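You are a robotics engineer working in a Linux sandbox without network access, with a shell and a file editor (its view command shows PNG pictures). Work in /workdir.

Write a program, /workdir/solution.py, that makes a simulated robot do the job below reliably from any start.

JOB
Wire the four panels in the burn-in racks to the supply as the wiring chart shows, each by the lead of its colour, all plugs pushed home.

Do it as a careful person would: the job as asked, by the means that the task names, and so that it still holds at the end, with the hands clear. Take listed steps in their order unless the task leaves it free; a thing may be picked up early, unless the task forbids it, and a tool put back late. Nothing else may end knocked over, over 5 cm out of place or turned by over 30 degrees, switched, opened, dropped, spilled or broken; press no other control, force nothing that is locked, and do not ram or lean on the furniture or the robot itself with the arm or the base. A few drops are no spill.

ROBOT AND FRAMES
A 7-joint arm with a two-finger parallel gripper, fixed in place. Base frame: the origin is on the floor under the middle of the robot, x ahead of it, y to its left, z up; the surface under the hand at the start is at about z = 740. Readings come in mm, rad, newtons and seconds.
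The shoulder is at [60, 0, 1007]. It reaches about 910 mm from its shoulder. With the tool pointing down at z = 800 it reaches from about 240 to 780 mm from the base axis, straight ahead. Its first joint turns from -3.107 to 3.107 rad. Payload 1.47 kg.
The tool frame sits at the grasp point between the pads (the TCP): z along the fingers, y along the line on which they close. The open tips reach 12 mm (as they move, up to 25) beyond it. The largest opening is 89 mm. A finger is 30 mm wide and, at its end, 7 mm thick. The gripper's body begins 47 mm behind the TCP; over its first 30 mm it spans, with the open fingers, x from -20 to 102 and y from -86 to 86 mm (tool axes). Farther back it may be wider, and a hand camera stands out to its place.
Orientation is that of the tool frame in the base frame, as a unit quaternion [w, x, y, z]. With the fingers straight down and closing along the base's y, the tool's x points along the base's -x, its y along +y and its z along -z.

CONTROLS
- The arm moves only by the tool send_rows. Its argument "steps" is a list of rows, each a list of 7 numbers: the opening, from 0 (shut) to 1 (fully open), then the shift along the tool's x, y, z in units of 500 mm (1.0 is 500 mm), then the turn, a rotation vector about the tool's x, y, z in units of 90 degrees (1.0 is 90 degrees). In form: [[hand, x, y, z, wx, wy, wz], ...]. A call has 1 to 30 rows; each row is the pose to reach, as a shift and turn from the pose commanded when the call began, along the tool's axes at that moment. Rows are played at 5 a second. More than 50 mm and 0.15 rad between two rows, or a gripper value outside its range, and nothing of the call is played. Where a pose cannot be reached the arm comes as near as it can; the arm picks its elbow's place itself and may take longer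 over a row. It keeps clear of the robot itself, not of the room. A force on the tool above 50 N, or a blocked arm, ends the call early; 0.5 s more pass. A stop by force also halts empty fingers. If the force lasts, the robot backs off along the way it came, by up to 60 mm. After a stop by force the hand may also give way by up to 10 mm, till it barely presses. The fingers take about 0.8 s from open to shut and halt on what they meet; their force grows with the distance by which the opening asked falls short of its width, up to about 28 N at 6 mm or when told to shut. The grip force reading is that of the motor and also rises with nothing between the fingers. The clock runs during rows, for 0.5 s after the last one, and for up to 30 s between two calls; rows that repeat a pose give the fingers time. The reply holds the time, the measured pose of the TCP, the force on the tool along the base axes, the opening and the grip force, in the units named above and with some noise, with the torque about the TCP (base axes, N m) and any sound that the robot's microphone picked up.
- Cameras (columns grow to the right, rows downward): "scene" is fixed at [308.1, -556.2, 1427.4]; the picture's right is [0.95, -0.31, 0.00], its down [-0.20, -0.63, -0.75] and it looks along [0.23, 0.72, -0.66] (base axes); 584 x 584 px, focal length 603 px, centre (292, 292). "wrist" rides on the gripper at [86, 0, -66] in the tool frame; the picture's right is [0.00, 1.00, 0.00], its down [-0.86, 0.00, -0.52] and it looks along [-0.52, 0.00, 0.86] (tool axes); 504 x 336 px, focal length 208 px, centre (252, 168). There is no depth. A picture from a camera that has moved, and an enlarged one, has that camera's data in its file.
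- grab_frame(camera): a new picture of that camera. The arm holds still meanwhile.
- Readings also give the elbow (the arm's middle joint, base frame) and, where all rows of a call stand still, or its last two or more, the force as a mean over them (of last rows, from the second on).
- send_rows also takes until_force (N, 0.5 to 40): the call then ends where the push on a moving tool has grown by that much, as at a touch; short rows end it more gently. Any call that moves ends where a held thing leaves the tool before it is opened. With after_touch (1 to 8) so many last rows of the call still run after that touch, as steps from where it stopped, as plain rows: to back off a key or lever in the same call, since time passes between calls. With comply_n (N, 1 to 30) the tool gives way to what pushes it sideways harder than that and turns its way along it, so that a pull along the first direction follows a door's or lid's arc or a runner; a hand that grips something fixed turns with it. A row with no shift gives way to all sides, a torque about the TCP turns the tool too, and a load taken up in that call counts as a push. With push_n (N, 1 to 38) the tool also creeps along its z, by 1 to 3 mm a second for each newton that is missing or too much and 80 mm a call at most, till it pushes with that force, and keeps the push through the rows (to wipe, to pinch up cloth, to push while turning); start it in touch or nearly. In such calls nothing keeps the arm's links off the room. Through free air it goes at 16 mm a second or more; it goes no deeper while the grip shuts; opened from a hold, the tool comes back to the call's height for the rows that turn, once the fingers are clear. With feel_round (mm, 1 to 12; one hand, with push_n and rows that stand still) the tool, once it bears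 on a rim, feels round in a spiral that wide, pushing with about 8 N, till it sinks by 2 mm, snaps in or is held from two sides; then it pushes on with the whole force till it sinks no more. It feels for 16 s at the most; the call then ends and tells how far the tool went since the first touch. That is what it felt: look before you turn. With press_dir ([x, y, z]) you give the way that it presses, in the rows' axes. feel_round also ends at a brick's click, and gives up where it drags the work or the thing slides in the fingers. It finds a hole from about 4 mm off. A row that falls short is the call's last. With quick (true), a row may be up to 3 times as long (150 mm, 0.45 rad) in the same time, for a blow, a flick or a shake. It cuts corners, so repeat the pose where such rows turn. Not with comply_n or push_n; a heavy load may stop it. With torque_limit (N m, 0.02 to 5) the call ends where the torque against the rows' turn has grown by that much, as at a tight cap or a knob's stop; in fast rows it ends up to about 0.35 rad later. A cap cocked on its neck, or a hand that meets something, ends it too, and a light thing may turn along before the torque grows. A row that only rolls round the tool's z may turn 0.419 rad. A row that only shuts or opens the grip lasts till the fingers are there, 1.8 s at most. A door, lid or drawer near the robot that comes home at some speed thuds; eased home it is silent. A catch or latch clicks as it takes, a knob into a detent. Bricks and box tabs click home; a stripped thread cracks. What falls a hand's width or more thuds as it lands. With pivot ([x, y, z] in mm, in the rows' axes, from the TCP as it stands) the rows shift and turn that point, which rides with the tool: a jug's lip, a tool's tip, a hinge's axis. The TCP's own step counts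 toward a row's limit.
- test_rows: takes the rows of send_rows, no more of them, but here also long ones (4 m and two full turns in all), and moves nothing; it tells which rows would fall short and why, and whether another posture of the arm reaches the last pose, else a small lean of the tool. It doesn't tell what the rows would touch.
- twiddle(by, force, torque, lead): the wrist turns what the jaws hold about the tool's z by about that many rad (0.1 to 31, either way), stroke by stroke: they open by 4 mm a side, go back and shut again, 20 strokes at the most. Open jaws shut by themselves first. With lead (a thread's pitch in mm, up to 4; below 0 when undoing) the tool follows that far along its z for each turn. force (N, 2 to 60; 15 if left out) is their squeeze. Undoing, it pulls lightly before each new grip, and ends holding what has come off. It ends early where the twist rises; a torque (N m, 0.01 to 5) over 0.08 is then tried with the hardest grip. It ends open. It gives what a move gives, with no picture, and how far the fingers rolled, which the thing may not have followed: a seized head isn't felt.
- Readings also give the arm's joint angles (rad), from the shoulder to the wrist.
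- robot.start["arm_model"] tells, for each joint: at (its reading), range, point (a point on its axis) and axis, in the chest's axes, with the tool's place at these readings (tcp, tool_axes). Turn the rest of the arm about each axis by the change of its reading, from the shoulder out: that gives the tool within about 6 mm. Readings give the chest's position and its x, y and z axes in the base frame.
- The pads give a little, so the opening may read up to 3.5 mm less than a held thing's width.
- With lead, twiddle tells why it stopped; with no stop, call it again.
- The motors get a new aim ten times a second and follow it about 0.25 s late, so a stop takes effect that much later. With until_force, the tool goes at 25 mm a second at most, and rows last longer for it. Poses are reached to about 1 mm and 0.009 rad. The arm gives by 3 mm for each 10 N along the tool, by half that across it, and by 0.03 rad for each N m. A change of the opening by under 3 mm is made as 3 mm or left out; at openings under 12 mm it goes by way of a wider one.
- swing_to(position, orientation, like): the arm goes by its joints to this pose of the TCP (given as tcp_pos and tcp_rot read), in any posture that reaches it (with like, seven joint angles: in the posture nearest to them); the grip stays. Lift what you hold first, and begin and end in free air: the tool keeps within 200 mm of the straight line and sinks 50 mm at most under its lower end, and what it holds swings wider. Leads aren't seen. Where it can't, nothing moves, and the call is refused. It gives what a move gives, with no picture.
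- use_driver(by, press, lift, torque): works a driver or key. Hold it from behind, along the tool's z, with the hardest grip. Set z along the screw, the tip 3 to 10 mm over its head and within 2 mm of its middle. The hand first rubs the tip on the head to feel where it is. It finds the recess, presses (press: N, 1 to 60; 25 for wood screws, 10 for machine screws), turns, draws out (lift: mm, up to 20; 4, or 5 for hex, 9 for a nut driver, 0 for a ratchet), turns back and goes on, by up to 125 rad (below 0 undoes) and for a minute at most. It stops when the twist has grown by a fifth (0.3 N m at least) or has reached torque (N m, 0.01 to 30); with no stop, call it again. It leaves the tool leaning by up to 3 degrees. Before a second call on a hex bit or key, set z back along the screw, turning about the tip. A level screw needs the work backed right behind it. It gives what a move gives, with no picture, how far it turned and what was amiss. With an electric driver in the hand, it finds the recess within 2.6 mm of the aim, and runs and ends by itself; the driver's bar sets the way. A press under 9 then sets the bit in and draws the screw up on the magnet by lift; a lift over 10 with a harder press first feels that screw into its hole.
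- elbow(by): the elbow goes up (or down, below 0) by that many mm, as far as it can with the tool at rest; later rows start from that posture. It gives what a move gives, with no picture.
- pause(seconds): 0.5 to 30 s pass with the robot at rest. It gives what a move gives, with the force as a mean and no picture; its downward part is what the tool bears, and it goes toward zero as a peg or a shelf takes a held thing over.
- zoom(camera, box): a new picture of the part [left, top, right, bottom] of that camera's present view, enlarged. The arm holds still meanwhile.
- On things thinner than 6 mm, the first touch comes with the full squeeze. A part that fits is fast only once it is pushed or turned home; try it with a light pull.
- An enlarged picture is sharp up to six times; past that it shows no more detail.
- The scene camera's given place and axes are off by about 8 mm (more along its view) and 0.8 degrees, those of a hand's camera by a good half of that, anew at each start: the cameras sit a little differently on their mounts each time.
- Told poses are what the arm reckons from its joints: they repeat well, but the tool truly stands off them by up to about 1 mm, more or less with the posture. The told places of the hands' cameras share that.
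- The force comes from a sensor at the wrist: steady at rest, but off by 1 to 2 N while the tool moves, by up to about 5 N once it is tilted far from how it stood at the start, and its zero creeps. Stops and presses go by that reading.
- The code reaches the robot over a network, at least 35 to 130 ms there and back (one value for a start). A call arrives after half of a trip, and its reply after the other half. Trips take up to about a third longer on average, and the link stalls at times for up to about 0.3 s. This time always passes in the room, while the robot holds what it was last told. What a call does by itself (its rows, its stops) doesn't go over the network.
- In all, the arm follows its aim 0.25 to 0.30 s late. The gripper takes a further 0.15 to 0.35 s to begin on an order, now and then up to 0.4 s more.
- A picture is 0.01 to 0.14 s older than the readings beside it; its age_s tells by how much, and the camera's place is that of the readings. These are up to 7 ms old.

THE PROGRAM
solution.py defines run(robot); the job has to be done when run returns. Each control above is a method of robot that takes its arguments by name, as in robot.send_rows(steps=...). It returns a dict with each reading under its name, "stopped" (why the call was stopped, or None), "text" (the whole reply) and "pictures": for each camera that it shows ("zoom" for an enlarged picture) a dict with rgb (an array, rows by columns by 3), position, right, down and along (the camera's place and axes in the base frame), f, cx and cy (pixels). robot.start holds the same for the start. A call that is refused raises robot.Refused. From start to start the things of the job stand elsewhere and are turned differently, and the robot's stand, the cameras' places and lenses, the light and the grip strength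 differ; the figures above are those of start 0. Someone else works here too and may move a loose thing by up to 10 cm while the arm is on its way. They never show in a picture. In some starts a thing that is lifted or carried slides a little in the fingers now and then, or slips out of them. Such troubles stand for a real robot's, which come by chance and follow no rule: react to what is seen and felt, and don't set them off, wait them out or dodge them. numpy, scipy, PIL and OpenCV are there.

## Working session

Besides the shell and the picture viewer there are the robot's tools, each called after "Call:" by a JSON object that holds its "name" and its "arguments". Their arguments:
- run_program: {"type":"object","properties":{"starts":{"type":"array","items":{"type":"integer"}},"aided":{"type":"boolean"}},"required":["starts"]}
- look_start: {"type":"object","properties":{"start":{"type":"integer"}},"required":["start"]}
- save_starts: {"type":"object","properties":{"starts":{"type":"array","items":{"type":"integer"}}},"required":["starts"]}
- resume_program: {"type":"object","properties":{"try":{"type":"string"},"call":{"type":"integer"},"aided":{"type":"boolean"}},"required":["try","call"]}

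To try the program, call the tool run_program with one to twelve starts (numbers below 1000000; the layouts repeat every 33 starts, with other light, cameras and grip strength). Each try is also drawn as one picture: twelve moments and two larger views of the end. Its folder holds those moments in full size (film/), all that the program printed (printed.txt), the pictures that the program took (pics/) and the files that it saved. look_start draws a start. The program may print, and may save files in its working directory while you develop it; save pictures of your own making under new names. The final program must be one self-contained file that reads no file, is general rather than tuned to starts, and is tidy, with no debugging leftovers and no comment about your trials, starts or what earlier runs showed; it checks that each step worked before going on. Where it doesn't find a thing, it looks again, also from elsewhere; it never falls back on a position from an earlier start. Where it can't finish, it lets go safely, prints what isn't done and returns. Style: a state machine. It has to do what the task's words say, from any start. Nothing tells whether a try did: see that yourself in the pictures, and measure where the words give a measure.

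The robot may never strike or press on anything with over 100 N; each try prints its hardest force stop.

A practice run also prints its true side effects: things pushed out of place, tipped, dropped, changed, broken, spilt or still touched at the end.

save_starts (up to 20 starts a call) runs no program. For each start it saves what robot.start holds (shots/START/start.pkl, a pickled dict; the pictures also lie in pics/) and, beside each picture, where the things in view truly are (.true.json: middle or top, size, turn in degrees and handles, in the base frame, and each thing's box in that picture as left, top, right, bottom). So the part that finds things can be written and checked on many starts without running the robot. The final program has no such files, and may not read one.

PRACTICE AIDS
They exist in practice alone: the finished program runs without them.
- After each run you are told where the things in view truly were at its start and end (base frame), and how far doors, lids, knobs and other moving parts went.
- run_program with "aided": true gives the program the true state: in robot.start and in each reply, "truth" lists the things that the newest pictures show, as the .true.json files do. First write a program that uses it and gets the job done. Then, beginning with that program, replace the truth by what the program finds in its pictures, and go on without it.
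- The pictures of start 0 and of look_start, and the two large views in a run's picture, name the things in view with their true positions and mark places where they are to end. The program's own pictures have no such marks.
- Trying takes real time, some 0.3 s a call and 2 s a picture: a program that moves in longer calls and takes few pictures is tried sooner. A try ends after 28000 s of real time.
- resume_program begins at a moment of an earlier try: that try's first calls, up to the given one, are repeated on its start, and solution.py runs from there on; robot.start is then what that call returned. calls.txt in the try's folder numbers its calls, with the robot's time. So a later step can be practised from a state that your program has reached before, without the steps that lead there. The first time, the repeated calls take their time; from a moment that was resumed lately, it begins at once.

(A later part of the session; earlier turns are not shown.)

View /workdir/runs/056_start8032/film.png

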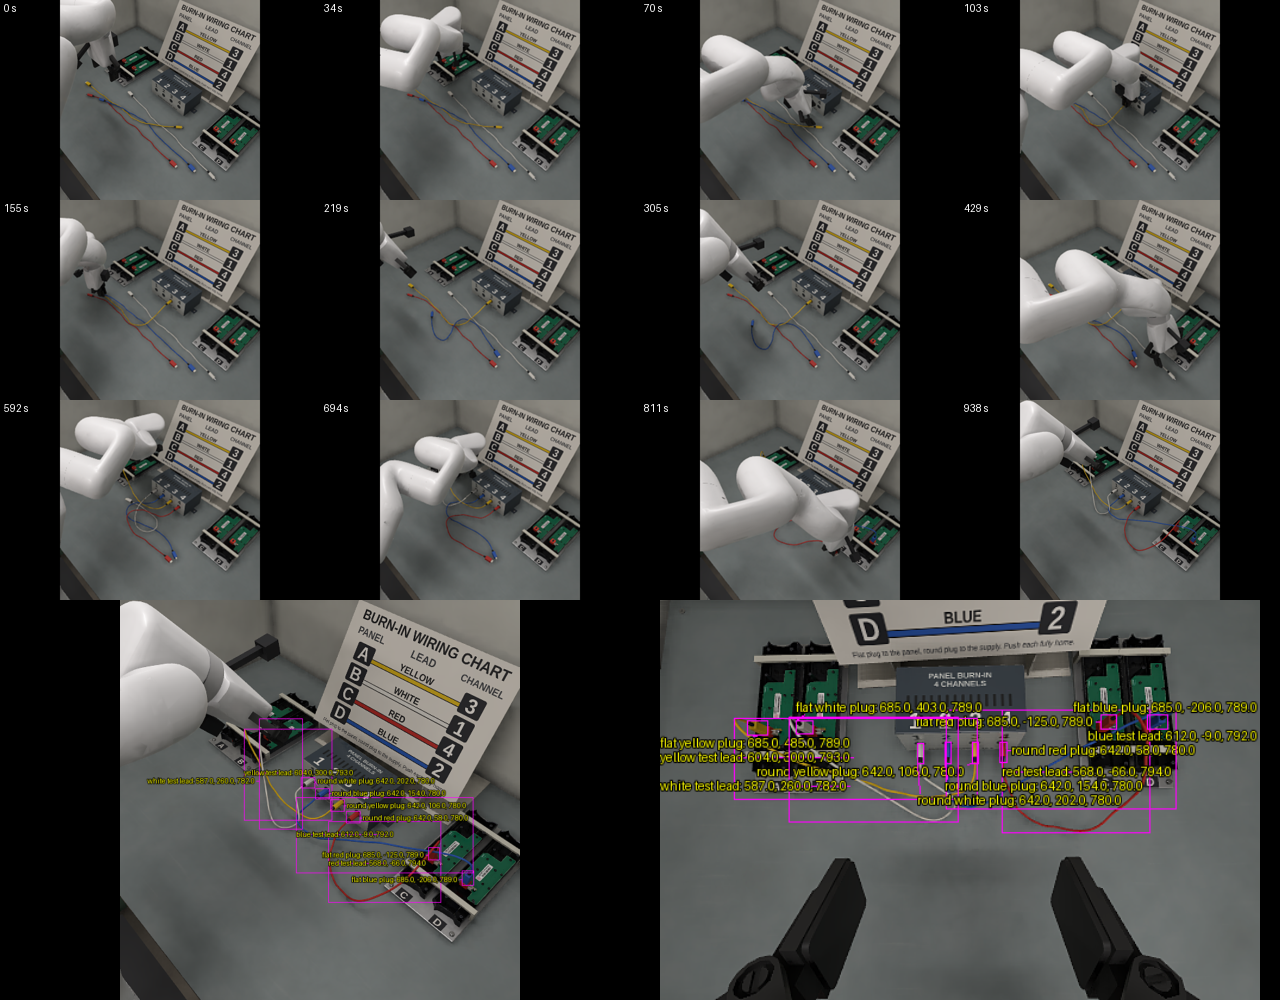

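Call:
{"name": "run_program", "arguments": {"starts": [8053,8055,8058,8061,8064,8067,8070,8073,8076,8081]}}

```text
start 8053: the program ran to its end; ended at 770 s after 578 calls; force stops 0; side effects: none; picture: runs/057_start8053/film.png
truly, at the start (base frame, mm): red test lead middle [425.0, 108.0, 742.0]; flat red plug middle [464.0, -149.0, 746.0], turned -97.0 degrees; round red plug middle [386.0, 368.0, 746.0], turned 10.0 degrees; yellow test lead middle [495.0, 115.0, 742.0]; flat yellow plug middle [495.0, 376.0, 746.0], turned -136.0 degrees; round yellow plug middle [495.0, -147.0, 746.0], turned 1.0 degrees; blue test lead middle [558.0, -59.0, 742.0]; flat blue plug middle [498.0, -312.0, 746.0], turned -102.0 degrees; round blue plug middle [623.0, 195.0, 746.0], turned -12.0 degrees; white test lead middle [557.0, 95.0, 743.0]; flat white plug middle [567.0, 356.0, 746.0], turned -131.0 degrees; round white plug middle [554.0, -167.0, 746.0], turned -22.0 degrees
truly, at the end (base frame, mm): red test lead middle [566.0, -119.0, 795.0]; flat red plug middle [686.0, -175.0, 789.0], turned 90.0 degrees; round red plug middle [642.0, 8.0, 780.0], turned -84.0 degrees; yellow test lead middle [602.0, 259.0, 792.0]; flat yellow plug middle [685.0, 435.0, 789.0], turned 91.0 degrees; round yellow plug middle [642.0, 56.0, 780.0], turned 102.0 degrees; blue test lead middle [593.0, -89.0, 785.0]; flat blue plug middle [685.0, -256.0, 789.0], turned 90.0 degrees; round blue plug middle [642.0, 104.0, 780.0], turned -90.0 degrees; white test lead middle [576.0, 259.0, 788.0]; flat white plug middle [685.0, 354.0, 789.0], turned 90.0 degrees; round white plug middle [642.0, 152.0, 780.0], turned -89.0 degrees
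chart: A yellow 3, B white 1, C red 4, D blue 2

start 8055: the program ran to its end; ended at 858 s after 663 calls; force stops 0; side effects: none; picture: runs/057_start8055/film.png
truly, at the start (base frame, mm): red test lead middle [438.0, 209.0, 742.0]; flat red plug middle [437.0, -52.0, 746.0], turned -94.0 degrees; round red plug middle [439.0, 471.0, 746.0], turned 3.0 degrees; yellow test lead middle [447.0, 118.0, 743.0]; flat yellow plug middle [395.0, 370.0, 746.0], turned -75.0 degrees; round yellow plug middle [466.0, -143.0, 746.0], turned 5.0 degrees; blue test lead middle [550.0, 79.0, 742.0]; flat blue plug middle [522.0, -180.0, 746.0], turned -113.0 degrees; round blue plug middle [578.0, 339.0, 746.0], turned -35.0 degrees; white test lead middle [568.0, 326.0, 742.0]; flat white plug middle [515.0, 581.0, 746.0], turned -95.0 degrees; round white plug middle [622.0, 69.0, 746.0], turned 14.0 degrees
truly, at the end (base frame, mm): red test lead middle [615.0, 69.0, 781.0]; flat red plug middle [686.0, -74.0, 790.0], turned 89.0 degrees; round red plug middle [642.0, 108.0, 780.0], turned -88.0 degrees; yellow test lead middle [602.0, 346.0, 799.0]; flat yellow plug middle [685.0, 535.0, 789.0], turned 90.0 degrees; round yellow plug middle [642.0, 156.0, 780.0], turned 91.0 degrees; blue test lead middle [643.0, 2.0, 780.0]; flat blue plug middle [685.0, -157.0, 789.0], turned 91.0 degrees; round blue plug middle [642.0, 204.0, 780.0], turned -75.0 degrees; white test lead middle [567.0, 358.0, 778.0]; flat white plug middle [686.0, 454.0, 789.0], turned -90.0 degrees; round white plug middle [642.0, 252.0, 780.0], turned 90.0 degrees
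chart: A yellow 3, B white 1, C red 4, D blue 2
push_on: the plug did not snap in

start 8058: the program ran to its end; ended at 931 s after 673 calls; force stops 0; side effects: none; picture: runs/057_start8058/film.png
truly, at the start (base frame, mm): red test lead middle [442.0, 45.0, 742.0]; flat red plug middle [486.0, -212.0, 746.0], turned -96.0 degrees; round red plug middle [398.0, 304.0, 746.0], turned 11.0 degrees; yellow test lead middle [465.0, 211.0, 742.0]; flat yellow plug middle [427.0, 469.0, 746.0], turned -135.0 degrees; round yellow plug middle [504.0, -48.0, 746.0], turned 10.0 degrees; blue test lead middle [533.0, 98.0, 742.0]; flat blue plug middle [538.0, -163.0, 746.0], turned -152.0 degrees; round blue plug middle [523.0, 360.0, 746.0], turned 5.0 degrees; white test lead middle [559.0, 248.0, 742.0]; flat white plug middle [515.0, 505.0, 746.0], turned -92.0 degrees; round white plug middle [603.0, -11.0, 746.0], turned 12.0 degrees
truly, at the end (base frame, mm): red test lead middle [635.0, -50.0, 779.0]; flat red plug middle [685.0, -125.0, 789.0], turned 90.0 degrees; round red plug middle [642.0, 58.0, 780.0], turned -88.0 degrees; yellow test lead middle [598.0, 309.0, 789.0]; flat yellow plug middle [686.0, 485.0, 789.0], turned 91.0 degrees; round yellow plug middle [642.0, 107.0, 780.0], turned 93.0 degrees; blue test lead middle [636.0, -16.0, 775.0]; flat blue plug middle [685.0, -206.0, 789.0], turned 91.0 degrees; round blue plug middle [642.0, 154.0, 780.0], turned -79.0 degrees; white test lead middle [595.0, 250.0, 783.0]; flat white plug middle [685.0, 403.0, 789.0], turned 91.0 degrees; round white plug middle [642.0, 202.0, 780.0], turned 94.0 degrees
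chart: A yellow 3, B white 1, C red 4, D blue 2
push_on: the plug did not snap in
carry: the plug has slid in the fingers
tow: the lead does not come freely

start 8061: the program ran to its end; ended at 583 s after 454 calls; force stops 0; side effects: none; picture: runs/057_start8061/film.png
truly, at the start (base frame, mm): red test lead middle [520.0, -35.0, 744.0]; flat red plug middle [455.0, -284.0, 746.0], turned -144.0 degrees; round red plug middle [593.0, 216.0, 746.0], turned -46.0 degrees; yellow test lead middle [485.0, 209.0, 742.0]; flat yellow plug middle [526.0, 466.0, 746.0], turned -150.0 degrees; round yellow plug middle [444.0, -50.0, 746.0], turned -8.0 degrees; blue test lead middle [512.0, 27.0, 742.0]; flat blue plug middle [518.0, -232.0, 746.0], turned -81.0 degrees; round blue plug middle [508.0, 288.0, 746.0], turned 3.0 degrees; white test lead middle [581.0, 166.0, 742.0]; flat white plug middle [567.0, 426.0, 746.0], turned 85.0 degrees; round white plug middle [597.0, -96.0, 746.0], turned 5.0 degrees
truly, at the end (base frame, mm): red test lead middle [599.0, -22.0, 792.0]; flat red plug middle [685.0, -175.0, 789.0], turned 89.0 degrees; round red plug middle [642.0, 8.0, 780.0], turned -94.0 degrees; yellow test lead middle [608.0, 240.0, 802.0]; flat yellow plug middle [685.0, 435.0, 789.0], turned 91.0 degrees; round yellow plug middle [642.0, 56.0, 780.0], turned 94.0 degrees; blue test lead middle [612.0, -64.0, 790.0]; flat blue plug middle [685.0, -257.0, 789.0], turned 90.0 degrees; round blue plug middle [642.0, 104.0, 780.0], turned -89.0 degrees; white test lead middle [595.0, 199.0, 785.0]; flat white plug middle [685.0, 353.0, 789.0], turned -90.0 degrees; round white plug middle [642.0, 152.0, 780.0], turned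 92.0 degrees
chart: A yellow 3, B white 1, C red 4, D blue 2

start 8064: the program ran to its end; ended at 672 s after 496 calls; force stops 0; side effects: none; picture: runs/057_start8064/film.png
truly, at the start (base frame, mm): red test lead middle [426.0, 78.0, 742.0]; flat red plug middle [463.0, -180.0, 746.0], turned -98.0 degrees; round red plug middle [389.0, 337.0, 746.0], turned 10.0 degrees; yellow test lead middle [523.0, -2.0, 743.0]; flat yellow plug middle [582.0, 251.0, 746.0], turned -88.0 degrees; round yellow plug middle [467.0, -257.0, 746.0], turned -9.0 degrees; blue test lead middle [527.0, -32.0, 742.0]; flat blue plug middle [529.0, -291.0, 746.0], turned -94.0 degrees; round blue plug middle [522.0, 228.0, 746.0], turned 3.0 degrees; white test lead middle [546.0, 187.0, 743.0]; flat white plug middle [523.0, 445.0, 746.0], turned -88.0 degrees; round white plug middle [553.0, -72.0, 746.0], turned -13.0 degrees; wiring chart middle [887.0, 91.0, 908.0], turned -88.0 degrees
truly, at the end (base frame, mm): red test lead middle [567.0, -117.0, 789.0]; flat red plug middle [685.0, -175.0, 789.0], turned 89.0 degrees; round red plug middle [642.0, 8.0, 780.0], turned -89.0 degrees; yellow test lead middle [620.0, 247.0, 779.0]; flat yellow plug middle [686.0, 435.0, 790.0], turned 90.0 degrees; round yellow plug middle [642.0, 56.0, 780.0], turned 100.0 degrees; blue test lead middle [604.0, -65.0, 788.0]; flat blue plug middle [685.0, -257.0, 789.0], turned 90.0 degrees; round blue plug middle [642.0, 104.0, 780.0], turned -82.0 degrees; white test lead middle [590.0, 212.0, 775.0]; flat white plug middle [685.0, 353.0, 789.0], turned 90.0 degrees; round white plug middle [642.0, 152.0, 780.0], turned 89.0 degrees
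chart: A yellow 3, B white 1, C red 4, D blue 2

start 8067: the program ran to its end; ended at 613 s after 473 calls; force stops 0; side effects: none; picture: runs/057_start8067/film.png
truly, at the start (base frame, mm): red test lead middle [417.0, 111.0, 742.0]; flat red plug middle [399.0, -149.0, 746.0], turned -110.0 degrees; round red plug middle [436.0, 373.0, 746.0], turned -2.0 degrees; yellow test lead middle [564.0, 165.0, 742.0]; flat yellow plug middle [509.0, 420.0, 746.0], turned -131.0 degrees; round yellow plug middle [618.0, -92.0, 746.0], turned 13.0 degrees; blue test lead middle [488.0, 85.0, 742.0]; flat blue plug middle [498.0, -175.0, 746.0], turned -124.0 degrees; round blue plug middle [477.0, 347.0, 746.0], turned 4.0 degrees; white test lead middle [530.0, 70.0, 742.0]; flat white plug middle [510.0, 330.0, 746.0], turned -115.0 degrees; round white plug middle [550.0, -191.0, 746.0], turned 6.0 degrees
truly, at the end (base frame, mm): red test lead middle [564.0, -110.0, 801.0]; flat red plug middle [685.0, -175.0, 789.0], turned 90.0 degrees; round red plug middle [642.0, 8.0, 780.0], turned -90.0 degrees; yellow test lead middle [602.0, 257.0, 787.0]; flat yellow plug middle [685.0, 435.0, 789.0], turned 91.0 degrees; round yellow plug middle [642.0, 56.0, 780.0], turned 100.0 degrees; blue test lead middle [606.0, -60.0, 790.0]; flat blue plug middle [685.0, -256.0, 789.0], turned 89.0 degrees; round blue plug middle [642.0, 104.0, 780.0], turned -83.0 degrees; white test lead middle [576.0, 226.0, 782.0]; flat white plug middle [685.0, 353.0, 789.0], turned 91.0 degrees; round white plug middle [642.0, 152.0, 780.0], turned 112.0 degrees
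chart: A yellow 3, B white 1, C red 4, D blue 2

start 8070: the program ran to its end; ended at 750 s after 557 calls; force stops 0; side effects: none; picture: runs/057_start8070/film.png
truly, at the start (base frame, mm): red test lead middle [483.0, 11.0, 743.0]; flat red plug middle [529.0, -245.0, 746.0], turned -82.0 degrees; round red plug middle [432.0, 268.0, 746.0], turned 12.0 degrees; yellow test lead middle [549.0, 241.0, 742.0]; flat yellow plug middle [517.0, 500.0, 746.0], turned -167.0 degrees; round yellow plug middle [581.0, -19.0, 746.0], turned 9.0 degrees; blue test lead middle [492.0, 82.0, 742.0]; flat blue plug middle [474.0, -170.0, 746.0], turned -112.0 degrees; round blue plug middle [506.0, 339.0, 746.0], turned -2.0 degrees; white test lead middle [520.0, 151.0, 743.0]; flat white plug middle [544.0, 409.0, 746.0], turned -91.0 degrees; round white plug middle [489.0, -108.0, 746.0], turned 1.0 degrees
truly, at the end (base frame, mm): red test lead middle [598.0, 21.0, 784.0]; flat red plug middle [685.0, -124.0, 789.0], turned 90.0 degrees; round red plug middle [642.0, 58.0, 780.0], turned -90.0 degrees; yellow test lead middle [602.0, 307.0, 781.0]; flat yellow plug middle [685.0, 485.0, 789.0], turned 91.0 degrees; round yellow plug middle [642.0, 106.0, 780.0], turned 92.0 degrees; blue test lead middle [605.0, -17.0, 792.0]; flat blue plug middle [685.0, -206.0, 789.0], turned 90.0 degrees; round blue plug middle [642.0, 154.0, 780.0], turned -85.0 degrees; white test lead middle [587.0, 252.0, 791.0]; flat white plug middle [685.0, 403.0, 789.0], turned 91.0 degrees; round white plug middle [642.0, 202.0, 780.0], turned 98.0 degrees
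chart: A yellow 3, B white 1, C red 4, D blue 2

start 8073: the program ran to its end; ended at 599 s after 462 calls; force stops 0; side effects: none; picture: runs/057_start8073/film.png
truly, at the start (base frame, mm): red test lead middle [448.0, -24.0, 742.0]; flat red plug middle [506.0, -279.0, 746.0], turned -93.0 degrees; round red plug middle [388.0, 231.0, 746.0], turned 15.0 degrees; yellow test lead middle [478.0, 125.0, 742.0]; flat yellow plug middle [450.0, 385.0, 746.0], turned -136.0 degrees; round yellow plug middle [506.0, -135.0, 746.0], turned 8.0 degrees; blue test lead middle [572.0, -19.0, 742.0]; flat blue plug middle [548.0, -279.0, 746.0], turned -130.0 degrees; round blue plug middle [596.0, 242.0, 746.0], turned -4.0 degrees; white test lead middle [542.0, 163.0, 743.0]; flat white plug middle [504.0, 421.0, 746.0], turned -105.0 degrees; round white plug middle [580.0, -97.0, 747.0], turned -24.0 degrees
truly, at the end (base frame, mm): red test lead middle [569.0, -118.0, 787.0]; flat red plug middle [686.0, -175.0, 791.0], turned 89.0 degrees; round red plug middle [642.0, 8.0, 780.0], turned -85.0 degrees; yellow test lead middle [603.0, 254.0, 786.0]; flat yellow plug middle [685.0, 435.0, 789.0], turned 90.0 degrees; round yellow plug middle [642.0, 56.0, 780.0], turned 97.0 degrees; blue test lead middle [638.0, -76.0, 773.0]; flat blue plug middle [685.0, -256.0, 789.0], turned 90.0 degrees; round blue plug middle [642.0, 104.0, 780.0], turned -80.0 degrees; white test lead middle [564.0, 251.0, 785.0]; flat white plug middle [685.0, 353.0, 789.0], turned 90.0 degrees; round white plug middle [642.0, 152.0, 779.0], turned 129.0 degrees
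chart: A yellow 3, B white 1, C red 4, D blue 2

start 8076: the program ran to its end; ended at 1111 s after 800 calls; force stops 0; side effects: none; picture: runs/057_start8076/film.png
truly, at the start (base frame, mm): red test lead middle [419.0, 86.0, 742.0]; flat red plug middle [460.0, -171.0, 746.0], turned -97.0 degrees; round red plug middle [378.0, 345.0, 746.0], turned 11.0 degrees; yellow test lead middle [566.0, 236.0, 742.0]; flat yellow plug middle [548.0, 496.0, 746.0], turned -102.0 degrees; round yellow plug middle [584.0, -25.0, 746.0], turned 5.0 degrees; blue test lead middle [540.0, 97.0, 744.0]; flat blue plug middle [529.0, -162.0, 746.0], turned -22.0 degrees; round blue plug middle [564.0, 358.0, 747.0], turned -147.0 degrees; white test lead middle [527.0, 183.0, 742.0]; flat white plug middle [509.0, 441.0, 746.0], turned -91.0 degrees; round white plug middle [548.0, -77.0, 746.0], turned 8.0 degrees
truly, at the end (base frame, mm): red test lead middle [569.0, -70.0, 785.0]; flat red plug middle [685.0, -125.0, 789.0], turned 89.0 degrees; round red plug middle [642.0, 58.0, 780.0], turned -86.0 degrees; yellow test lead middle [609.0, 288.0, 810.0]; flat yellow plug middle [685.0, 485.0, 789.0], turned 91.0 degrees; round yellow plug middle [642.0, 106.0, 780.0], turned 97.0 degrees; blue test lead middle [613.0, -13.0, 801.0]; flat blue plug middle [685.0, -206.0, 789.0], turned 90.0 degrees; round blue plug middle [642.0, 154.0, 780.0], turned -90.0 degrees; white test lead middle [602.0, 248.0, 800.0]; flat white plug middle [685.0, 403.0, 789.0], turned 91.0 degrees; round white plug middle [642.0, 202.0, 780.0], turned -90.0 degrees
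chart: A yellow 3, B white 1, C red 4, D blue 2

start 8081: the program ran to its end; ended at 2434 s after 1830 calls; force stops 0; side effects: none; picture: runs/057_start8081/film.png
truly, at the start (base frame, mm): red test lead middle [548.0, -13.0, 742.0]; flat red plug middle [531.0, -273.0, 746.0], turned -93.0 degrees; round red plug middle [566.0, 248.0, 746.0], turned 4.0 degrees; yellow test lead middle [517.0, 220.0, 744.0]; flat yellow plug middle [481.0, 470.0, 746.0], turned -47.0 degrees; round yellow plug middle [582.0, -32.0, 746.0], turned 10.0 degrees; blue test lead middle [509.0, 72.0, 744.0]; flat blue plug middle [500.0, -188.0, 746.0], turned -88.0 degrees; round blue plug middle [551.0, 328.0, 746.0], turned -75.0 degrees; white test lead middle [513.0, 186.0, 743.0]; flat white plug middle [520.0, 444.0, 746.0], turned -90.0 degrees; round white plug middle [534.0, -71.0, 746.0], turned -170.0 degrees; terminal block middle [513.0, -518.0, 764.0], turned -90.0 degrees; striped relay middle [565.0, -516.0, 764.0], turned -90.0 degrees
truly, at the end (base frame, mm): red test lead middle [596.0, 11.0, 789.0]; flat red plug middle [685.0, -125.0, 789.0], turned 90.0 degrees; round red plug middle [642.0, 59.0, 780.0], turned 88.0 degrees; yellow test lead middle [600.0, 298.0, 788.0]; flat yellow plug middle [685.0, 485.0, 789.0], turned 91.0 degrees; round yellow plug middle [642.0, 106.0, 780.0], turned 102.0 degrees; blue test lead middle [643.0, -12.0, 792.0]; flat blue plug middle [685.0, -206.0, 790.0], turned -89.0 degrees; round blue plug middle [642.0, 153.0, 780.0], turned -67.0 degrees; white test lead middle [619.0, 241.0, 797.0]; flat white plug middle [686.0, 403.0, 789.0], turned 89.0 degrees; round white plug middle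 [642.0, 201.0, 780.0], turned -88.0 degrees
chart: A yellow 3, B white 1, C red 4, D blue 2
inspect: the white lead to panel B is not home
inspect: the blue lead to panel D is not home
inspect: the white lead to panel B is not home
inspect: the blue lead to panel D is not home
grasp: the plug has moved
inspect: the white lead to panel B is not home
inspect: the blue lead to panel D is not home
release: a lead holds the hand back
inspect: the white lead to panel B is not home
```

```bash
cd /workdir && ls runs/057_start8073/pics | sort -n | tail -24 | tr '\n' ' '; tail -70 runs/057_start8073/calls.txt | tr '\n' ';'; echo; sed -n '/# -- checking/,$p' solution.py | head -5; grep -n "def " solution.py | sed -n '/choose/,$p' | tr '\n' ' '
```

```text
436_zoom.json 436_zoom.png 442_zoom.json 442_zoom.png 449_zoom.json 449_zoom.png 451_zoom.json 451_zoom.png 478_zoom.json 478_zoom.png 481_zoom.json 481_zoom.png 484_zoom.json 484_zoom.png 488_zoom.json 488_zoom.png 492_zoom.json 492_zoom.png 495_zoom.json 495_zoom.png 499_zoom.json 499_zoom.png 506_zoom.json 506_zoom.png 393 500.6 s send_rows;394 502.4 s send_rows;395 504.6 s send_rows;396 504.6 s zoom;397 506.2 s swing_to;398 508.1 s swing_to;399 509.9 s swing_to;400 511.7 s swing_to;401 513.8 s swing_to;402 514.9 s pause;403 514.9 s zoom;404 519.8 s send_rows;405 519.9 s zoom;406 520.7 s send_rows;407 521.5 s send_rows;408 522.3 s send_rows;409 523.1 s send_rows;410 523.9 s send_rows;411 524.6 s send_rows;412 525.4 s send_rows;413 526.2 s send_rows;414 527.0 s send_rows;415 527.8 s send_rows;416 539.9 s send_rows;417 540.7 s send_rows;418 541.5 s send_rows;419 542.3 s send_rows;420 543.1 s send_rows;421 543.9 s send_rows;422 544.6 s send_rows;423 545.4 s send_rows;424 546.2 s send_rows;425 547.8 s send_rows;426 553.9 s send_rows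;427 556.1 s swing_to;428 558.1 s swing_to;429 559.1 s pause;430 561.3 s send_rows;431 561.4 s zoom;432 563.6 s swing_to;433 564.6 s pause;434 564.7 s zoom;435 565.9 s swing_to;436 567.0 s pause;437 567.0 s zoom;438 569.5 s swing_to;439 570.5 s pause;440 570.6 s zoom;441 572.1 s swing_to;442 573.3 s swing_to;443 574.4 s pause;444 574.4 s zoom;445 576.5 s swing_to;446 577.5 s pause;447 577.5 s zoom;448 579.2 s swing_to;449 580.6 s swing_to;450 581.7 s pause;451 581.7 s zoom;452 584.0 s swing_to;453 586.2 s swing_to;454 587.7 s swing_to;455 589.6 s swing_to;456 591.2 s swing_to;457 592.2 s pause;458 592.3 s zoom;459 594.4 s swing_to;460 596.1 s swing_to;461 597.9 s swing_to;462 599.0 s pause;
    # -- checking, and ending

    def inspect(self):
        """Check by sight that every wired plug is still home; each further push on a plug lessens the doubt."""
        self.inspections += 1
1357:    def choose(self): 1366:    def overviews(self): 1380:    def search(self): 1397:    def note_plugs(self, view, ends): 1409:    def locate(self): 1436:    def tow(self): 1469:    def grasp(self): 1506:    def regrasp(self): 1534:    def lay_down(self): 1547:    def load(self): 1551:    def look_at_held(self): 1554:    def check_held(self, finder): 1567:    def tool_for(self, plug_pose): 1570:    def carry(self): 1582:    def short_of_home(self): 1586:    def insert(self): 1605:    def push_on(self): 1618:    def release(self): 1635:    def inspect(self): 1647:    def sticks_out(self, task): 1667:    def recover(self): 1692:    def withdraw(self): 1697:    def finish(self): 1707:def between_pads(pose): 1714:def plug_at(finder, shape, seat): 1721:def crowded(finder, plug): 1727:def covered(finders, plug): 1733:def trapped(finder, shape, pose): 1739:def run(robot): 
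```

View /workdir/runs/057_start8073/film.png

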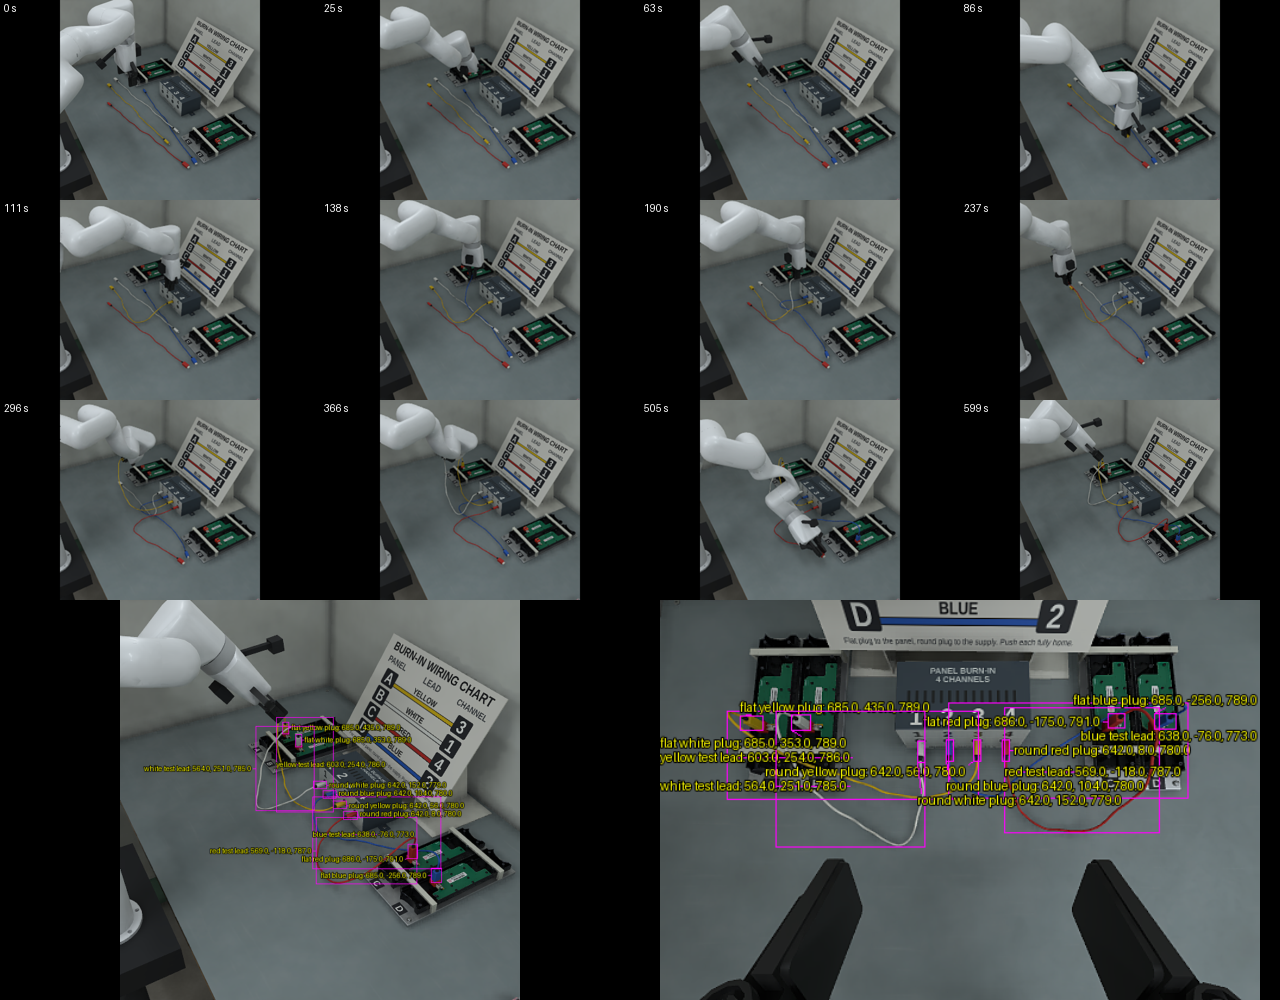

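```bash
cd /workdir && sed -n 1547,1706p solution.py; python3 - <<'E'
import cv2,glob,numpy as np
fs=sorted(glob.glob('runs/057_start8073/pics/*.png'),key=lambda p:int(p.split('/')[-1].split('_')[0]))[-12:]
ims=[]
for f in fs:
    im=cv2.resize(cv2.imread(f),(420,280)); cv2.putText(im,f.split('/')[-1][:3],(5,20),0,0.7,(0,255,255),2); ims.append(im)
cv2.imwrite('v/a.png',np.vstack([np.hstack(ims[k:k+3]) for k in (0,3,6,9)]))
E
```

```text
    def load(self):
        shape = self.task.plug.shape
        return self.held.point(np.concatenate([shape.tip, shape.body]))

    def look_at_held(self):
        return PlugFinder(self.arm.picture(self.arm.pose.point(self.held.at), 4), self.task.colour)

    def check_held(self, finder):
        """See that the plug sits between the fingers as it was taken; tells how far it is to the side."""
        arm, shape = self.arm, self.task.plug.shape
        expected = arm.pose @ self.held
        plug, slid = (fit_plug([finder], shape, expected, [far, 0.5, far, 0, 2 * far, 1]) for far in (0.7, 3))
        if slid.contrast > plug.contrast + 0.1:
            plug = slid
        if plug.contrast < 0.23 or abs(arm.width - shape.width) > 1.5:
            raise Trouble("the plug is not seen in the fingers")
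        if np.linalg.norm(np.cross(plug.pose.at - expected.at, unit(expected.at - finder.view.eye.at))) > 3.8:
            raise Trouble("the plug has slid in the fingers")
        return expected.local(plug.pose.at)[1]

    def tool_for(self, plug_pose):
        return plug_pose @ self.held.inverse()

    def carry(self):
        """Bring the plug before its socket, and line it up by sight."""
        arm, shape, seat = self.arm, self.task.plan.shape, self.task.plan.seat
        path = way_in(arm, self.tool_for(seat.shifted(-(shape.tip_length + 8) * seat.axes[:, 0])), shape.width)
        arm.travel(path[0], self.load())
        aside = self.check_held(self.look_at_held())
        arm.come_in(path)
        if shape.kind == "flat":
            aside -= block_offset(arm.picture(seat.at, 4), seat.shifted((HALF_LENGTH + 2.5) * seat.axes[:, 0]))
        self.held = self.held.shifted(0.7 * np.clip(aside, -2.5, 2.5) * self.held.axes[:, 1])
        return self.insert

    def short_of_home(self):
        """How far the tool still has to go, with the plug in the fingers as it was taken."""
        return -self.task.plan.seat.local(self.arm.pose.point(self.held.at))[0]

    def insert(self):
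        """Push the plug home till it snaps; where it misses its socket, feel for that first."""
        arm, shape, seat = self.arm, self.task.plan.shape, self.task.plan.seat
        home, way = self.tool_for(seat), seat.axes[:, 0]
        arm.heard("snap")
        if arm.press(home, way, FIRST_PUSH[shape.kind]):
            return self.release
        if self.short_of_home() > 2:
            tip = self.held.point([HALF_LENGTH + shape.tip_length, 0, 0])
            arm.play([arm.aim] * 3, push_n=12, feel_round=4, pivot=tip.tolist(),
                     press_dir=(arm.aim.axes.T @ way).tolist())
            found = arm.pose.shifted(self.short_of_home() * way)
            arm.relax()
            if (np.linalg.norm(found.at - home.at) < 4.5 and arm.press(found, way, 26)) or arm.heard("snap"):
                return self.release
        if shape.kind == "flat" and np.linalg.norm(arm.pose.at - home.at) < 4:
            return self.push_on
        raise Trouble("the plug did not snap in")

    def push_on(self):
        """Where the fingers meet the socket with the plug nearly home, grip it farther back and push again."""
        arm, shape, seat = self.arm, self.task.plan.shape, self.task.plan.seat
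        plug, way = plug_at(self.look_at_held(), shape, seat), seat.axes[:, 0]
        out = -seat.local(plug.pose.at)[0]
        if plug.contrast > 0.3 and out < 3.3:
            arm.grip(shape.width + 5)
            arm.move(arm.aim.shifted(-max(out - self.short_of_home(), 2.5) * way))
            arm.grip(0)
            if arm.press(arm.pose.shifted(3 * way), way, 22):
                return self.release
        raise Trouble("the plug did not snap in")

    def release(self):
        arm, task = self.arm, self.task
        arm.grip(task.plan.shape.opening)
        self.held = None
        task.done = task.snapped = True
        task.at_socket, task.seen, task.last_place = False, None, task.socket.at
        for other in self.tasks:
            other.put_off = False
        arm.aim = arm.pose
        path = way_out(arm, arm.aim, arm.opening, 90 if task.kind == "round" else 130)
        hole = task.other_end.socket if task.kind == "flat" else task.socket
        arm.room.add_plug(task, task.socket, hole.point([-80, 0, 0]))
        arm.slip_out(path)
        return self.choose

    # -- checking, and ending

    def inspect(self):
        """Check by sight that every wired plug is still home; each further push on a plug lessens the doubt."""
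        self.inspections += 1
        for task in (task for task in self.tasks if task.done):
            out = self.sticks_out(task)
            if out > min(SIGHT_TOLERANCE[task.kind] + 1.5 * task.regrasps, NEARLY_HOME):
                print(f"inspect: the {task.name} is not home")
                task.done, task.at_socket = False, np.isfinite(out)
                del self.arm.room.plugs[task]
        waiting = any(not task.done and task.failures < MOST_FAILURES for task in self.tasks)
        return self.choose if waiting else self.withdraw

    def sticks_out(self, task):
        """How far the plug stands out of its socket, as a leaning one does; endless if it is not seen there.

        A plug that does not look home is measured from further sides.
        """
        seat, measures = task.seats(task.shape)[0], []
        for turned in (0, 35, -35):
            if task.kind == "round":
                view = self.arm.look(seat.at, 210, turned, 38, 4)
            else:
                view = self.arm.look(seat.at, 190, yaw_of(seat.at) + turned, 60, 4, short=70)
            finder = PlugFinder(view, task.colour)
            plug = plug_at(finder, task.shape, seat)
            if plug.contrast > (0.27 if finder.shows(plug.pose) else 0.43):
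                leans = plug.pose.axes[:, 0] @ seat.axes[:, 0] < np.cos(np.radians(7))
                measures.append(max(-seat.local(plug.pose.at)[0], 5 if leans else 0))
                if np.median(measures) < SIGHT_TOLERANCE[task.kind]:
                    break
        return np.median(measures) if measures else np.inf

    def recover(self):
        """Free the hand, and go on with what can be done."""
        arm, task = self.arm, self.task
        if task is None:
            return self.survey if self.surveys < MOST_SURVEYS else self.finish
        task.failures += 1
        task.put_off = True
        if task.failures > 2 * MOST_FAILURES:
            return self.finish
        if self.held is not None:
            place = arm.pose.point(self.held.at)
            task.seen, task.last_place = None, place * [1, 1, 0] + TABLE * UP
            task.at_socket, task.snapped = np.linalg.norm(place - task.socket.at) < 35, False
            self.troubles_holding += 1
            if arm.width > 10 and (not task.at_socket or arm.draw_out(-task.socket.axes[:, 0], 30)):
                task.at_socket = False
                if self.troubles_holding < 3:
                    return self.lay_down
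                arm.set_down()
        self.held = None
        if arm.opening < FULL_OPENING:
            arm.grip(max(arm.opening, 28))
            arm.back_off()
        return self.choose

    def withdraw(self):
        """Take the hand well clear of the leads; should a plug be heard to come out meanwhile, go back to it."""
        self.arm.go_to_one_of([camera_on(np.array([self.supply.at[0] - 100, self.supply.at[1], TABLE]), 460, 0, 38)])
        return self.inspect if self.arm.heard("pop") and self.inspections < MOST_INSPECTIONS else self.finish

    def finish(self):
        """End with the fingers open, and tell what is not done."""
        if self.arm.opening < 28:
            with contextlib.suppress(self.robot.Refused):
                self.arm.grip(28)
        for name in [task.name for task in self.tasks if not task.done] if self.tasks else ["any of the wiring"]:
            print("not done:", name)
        return None
```

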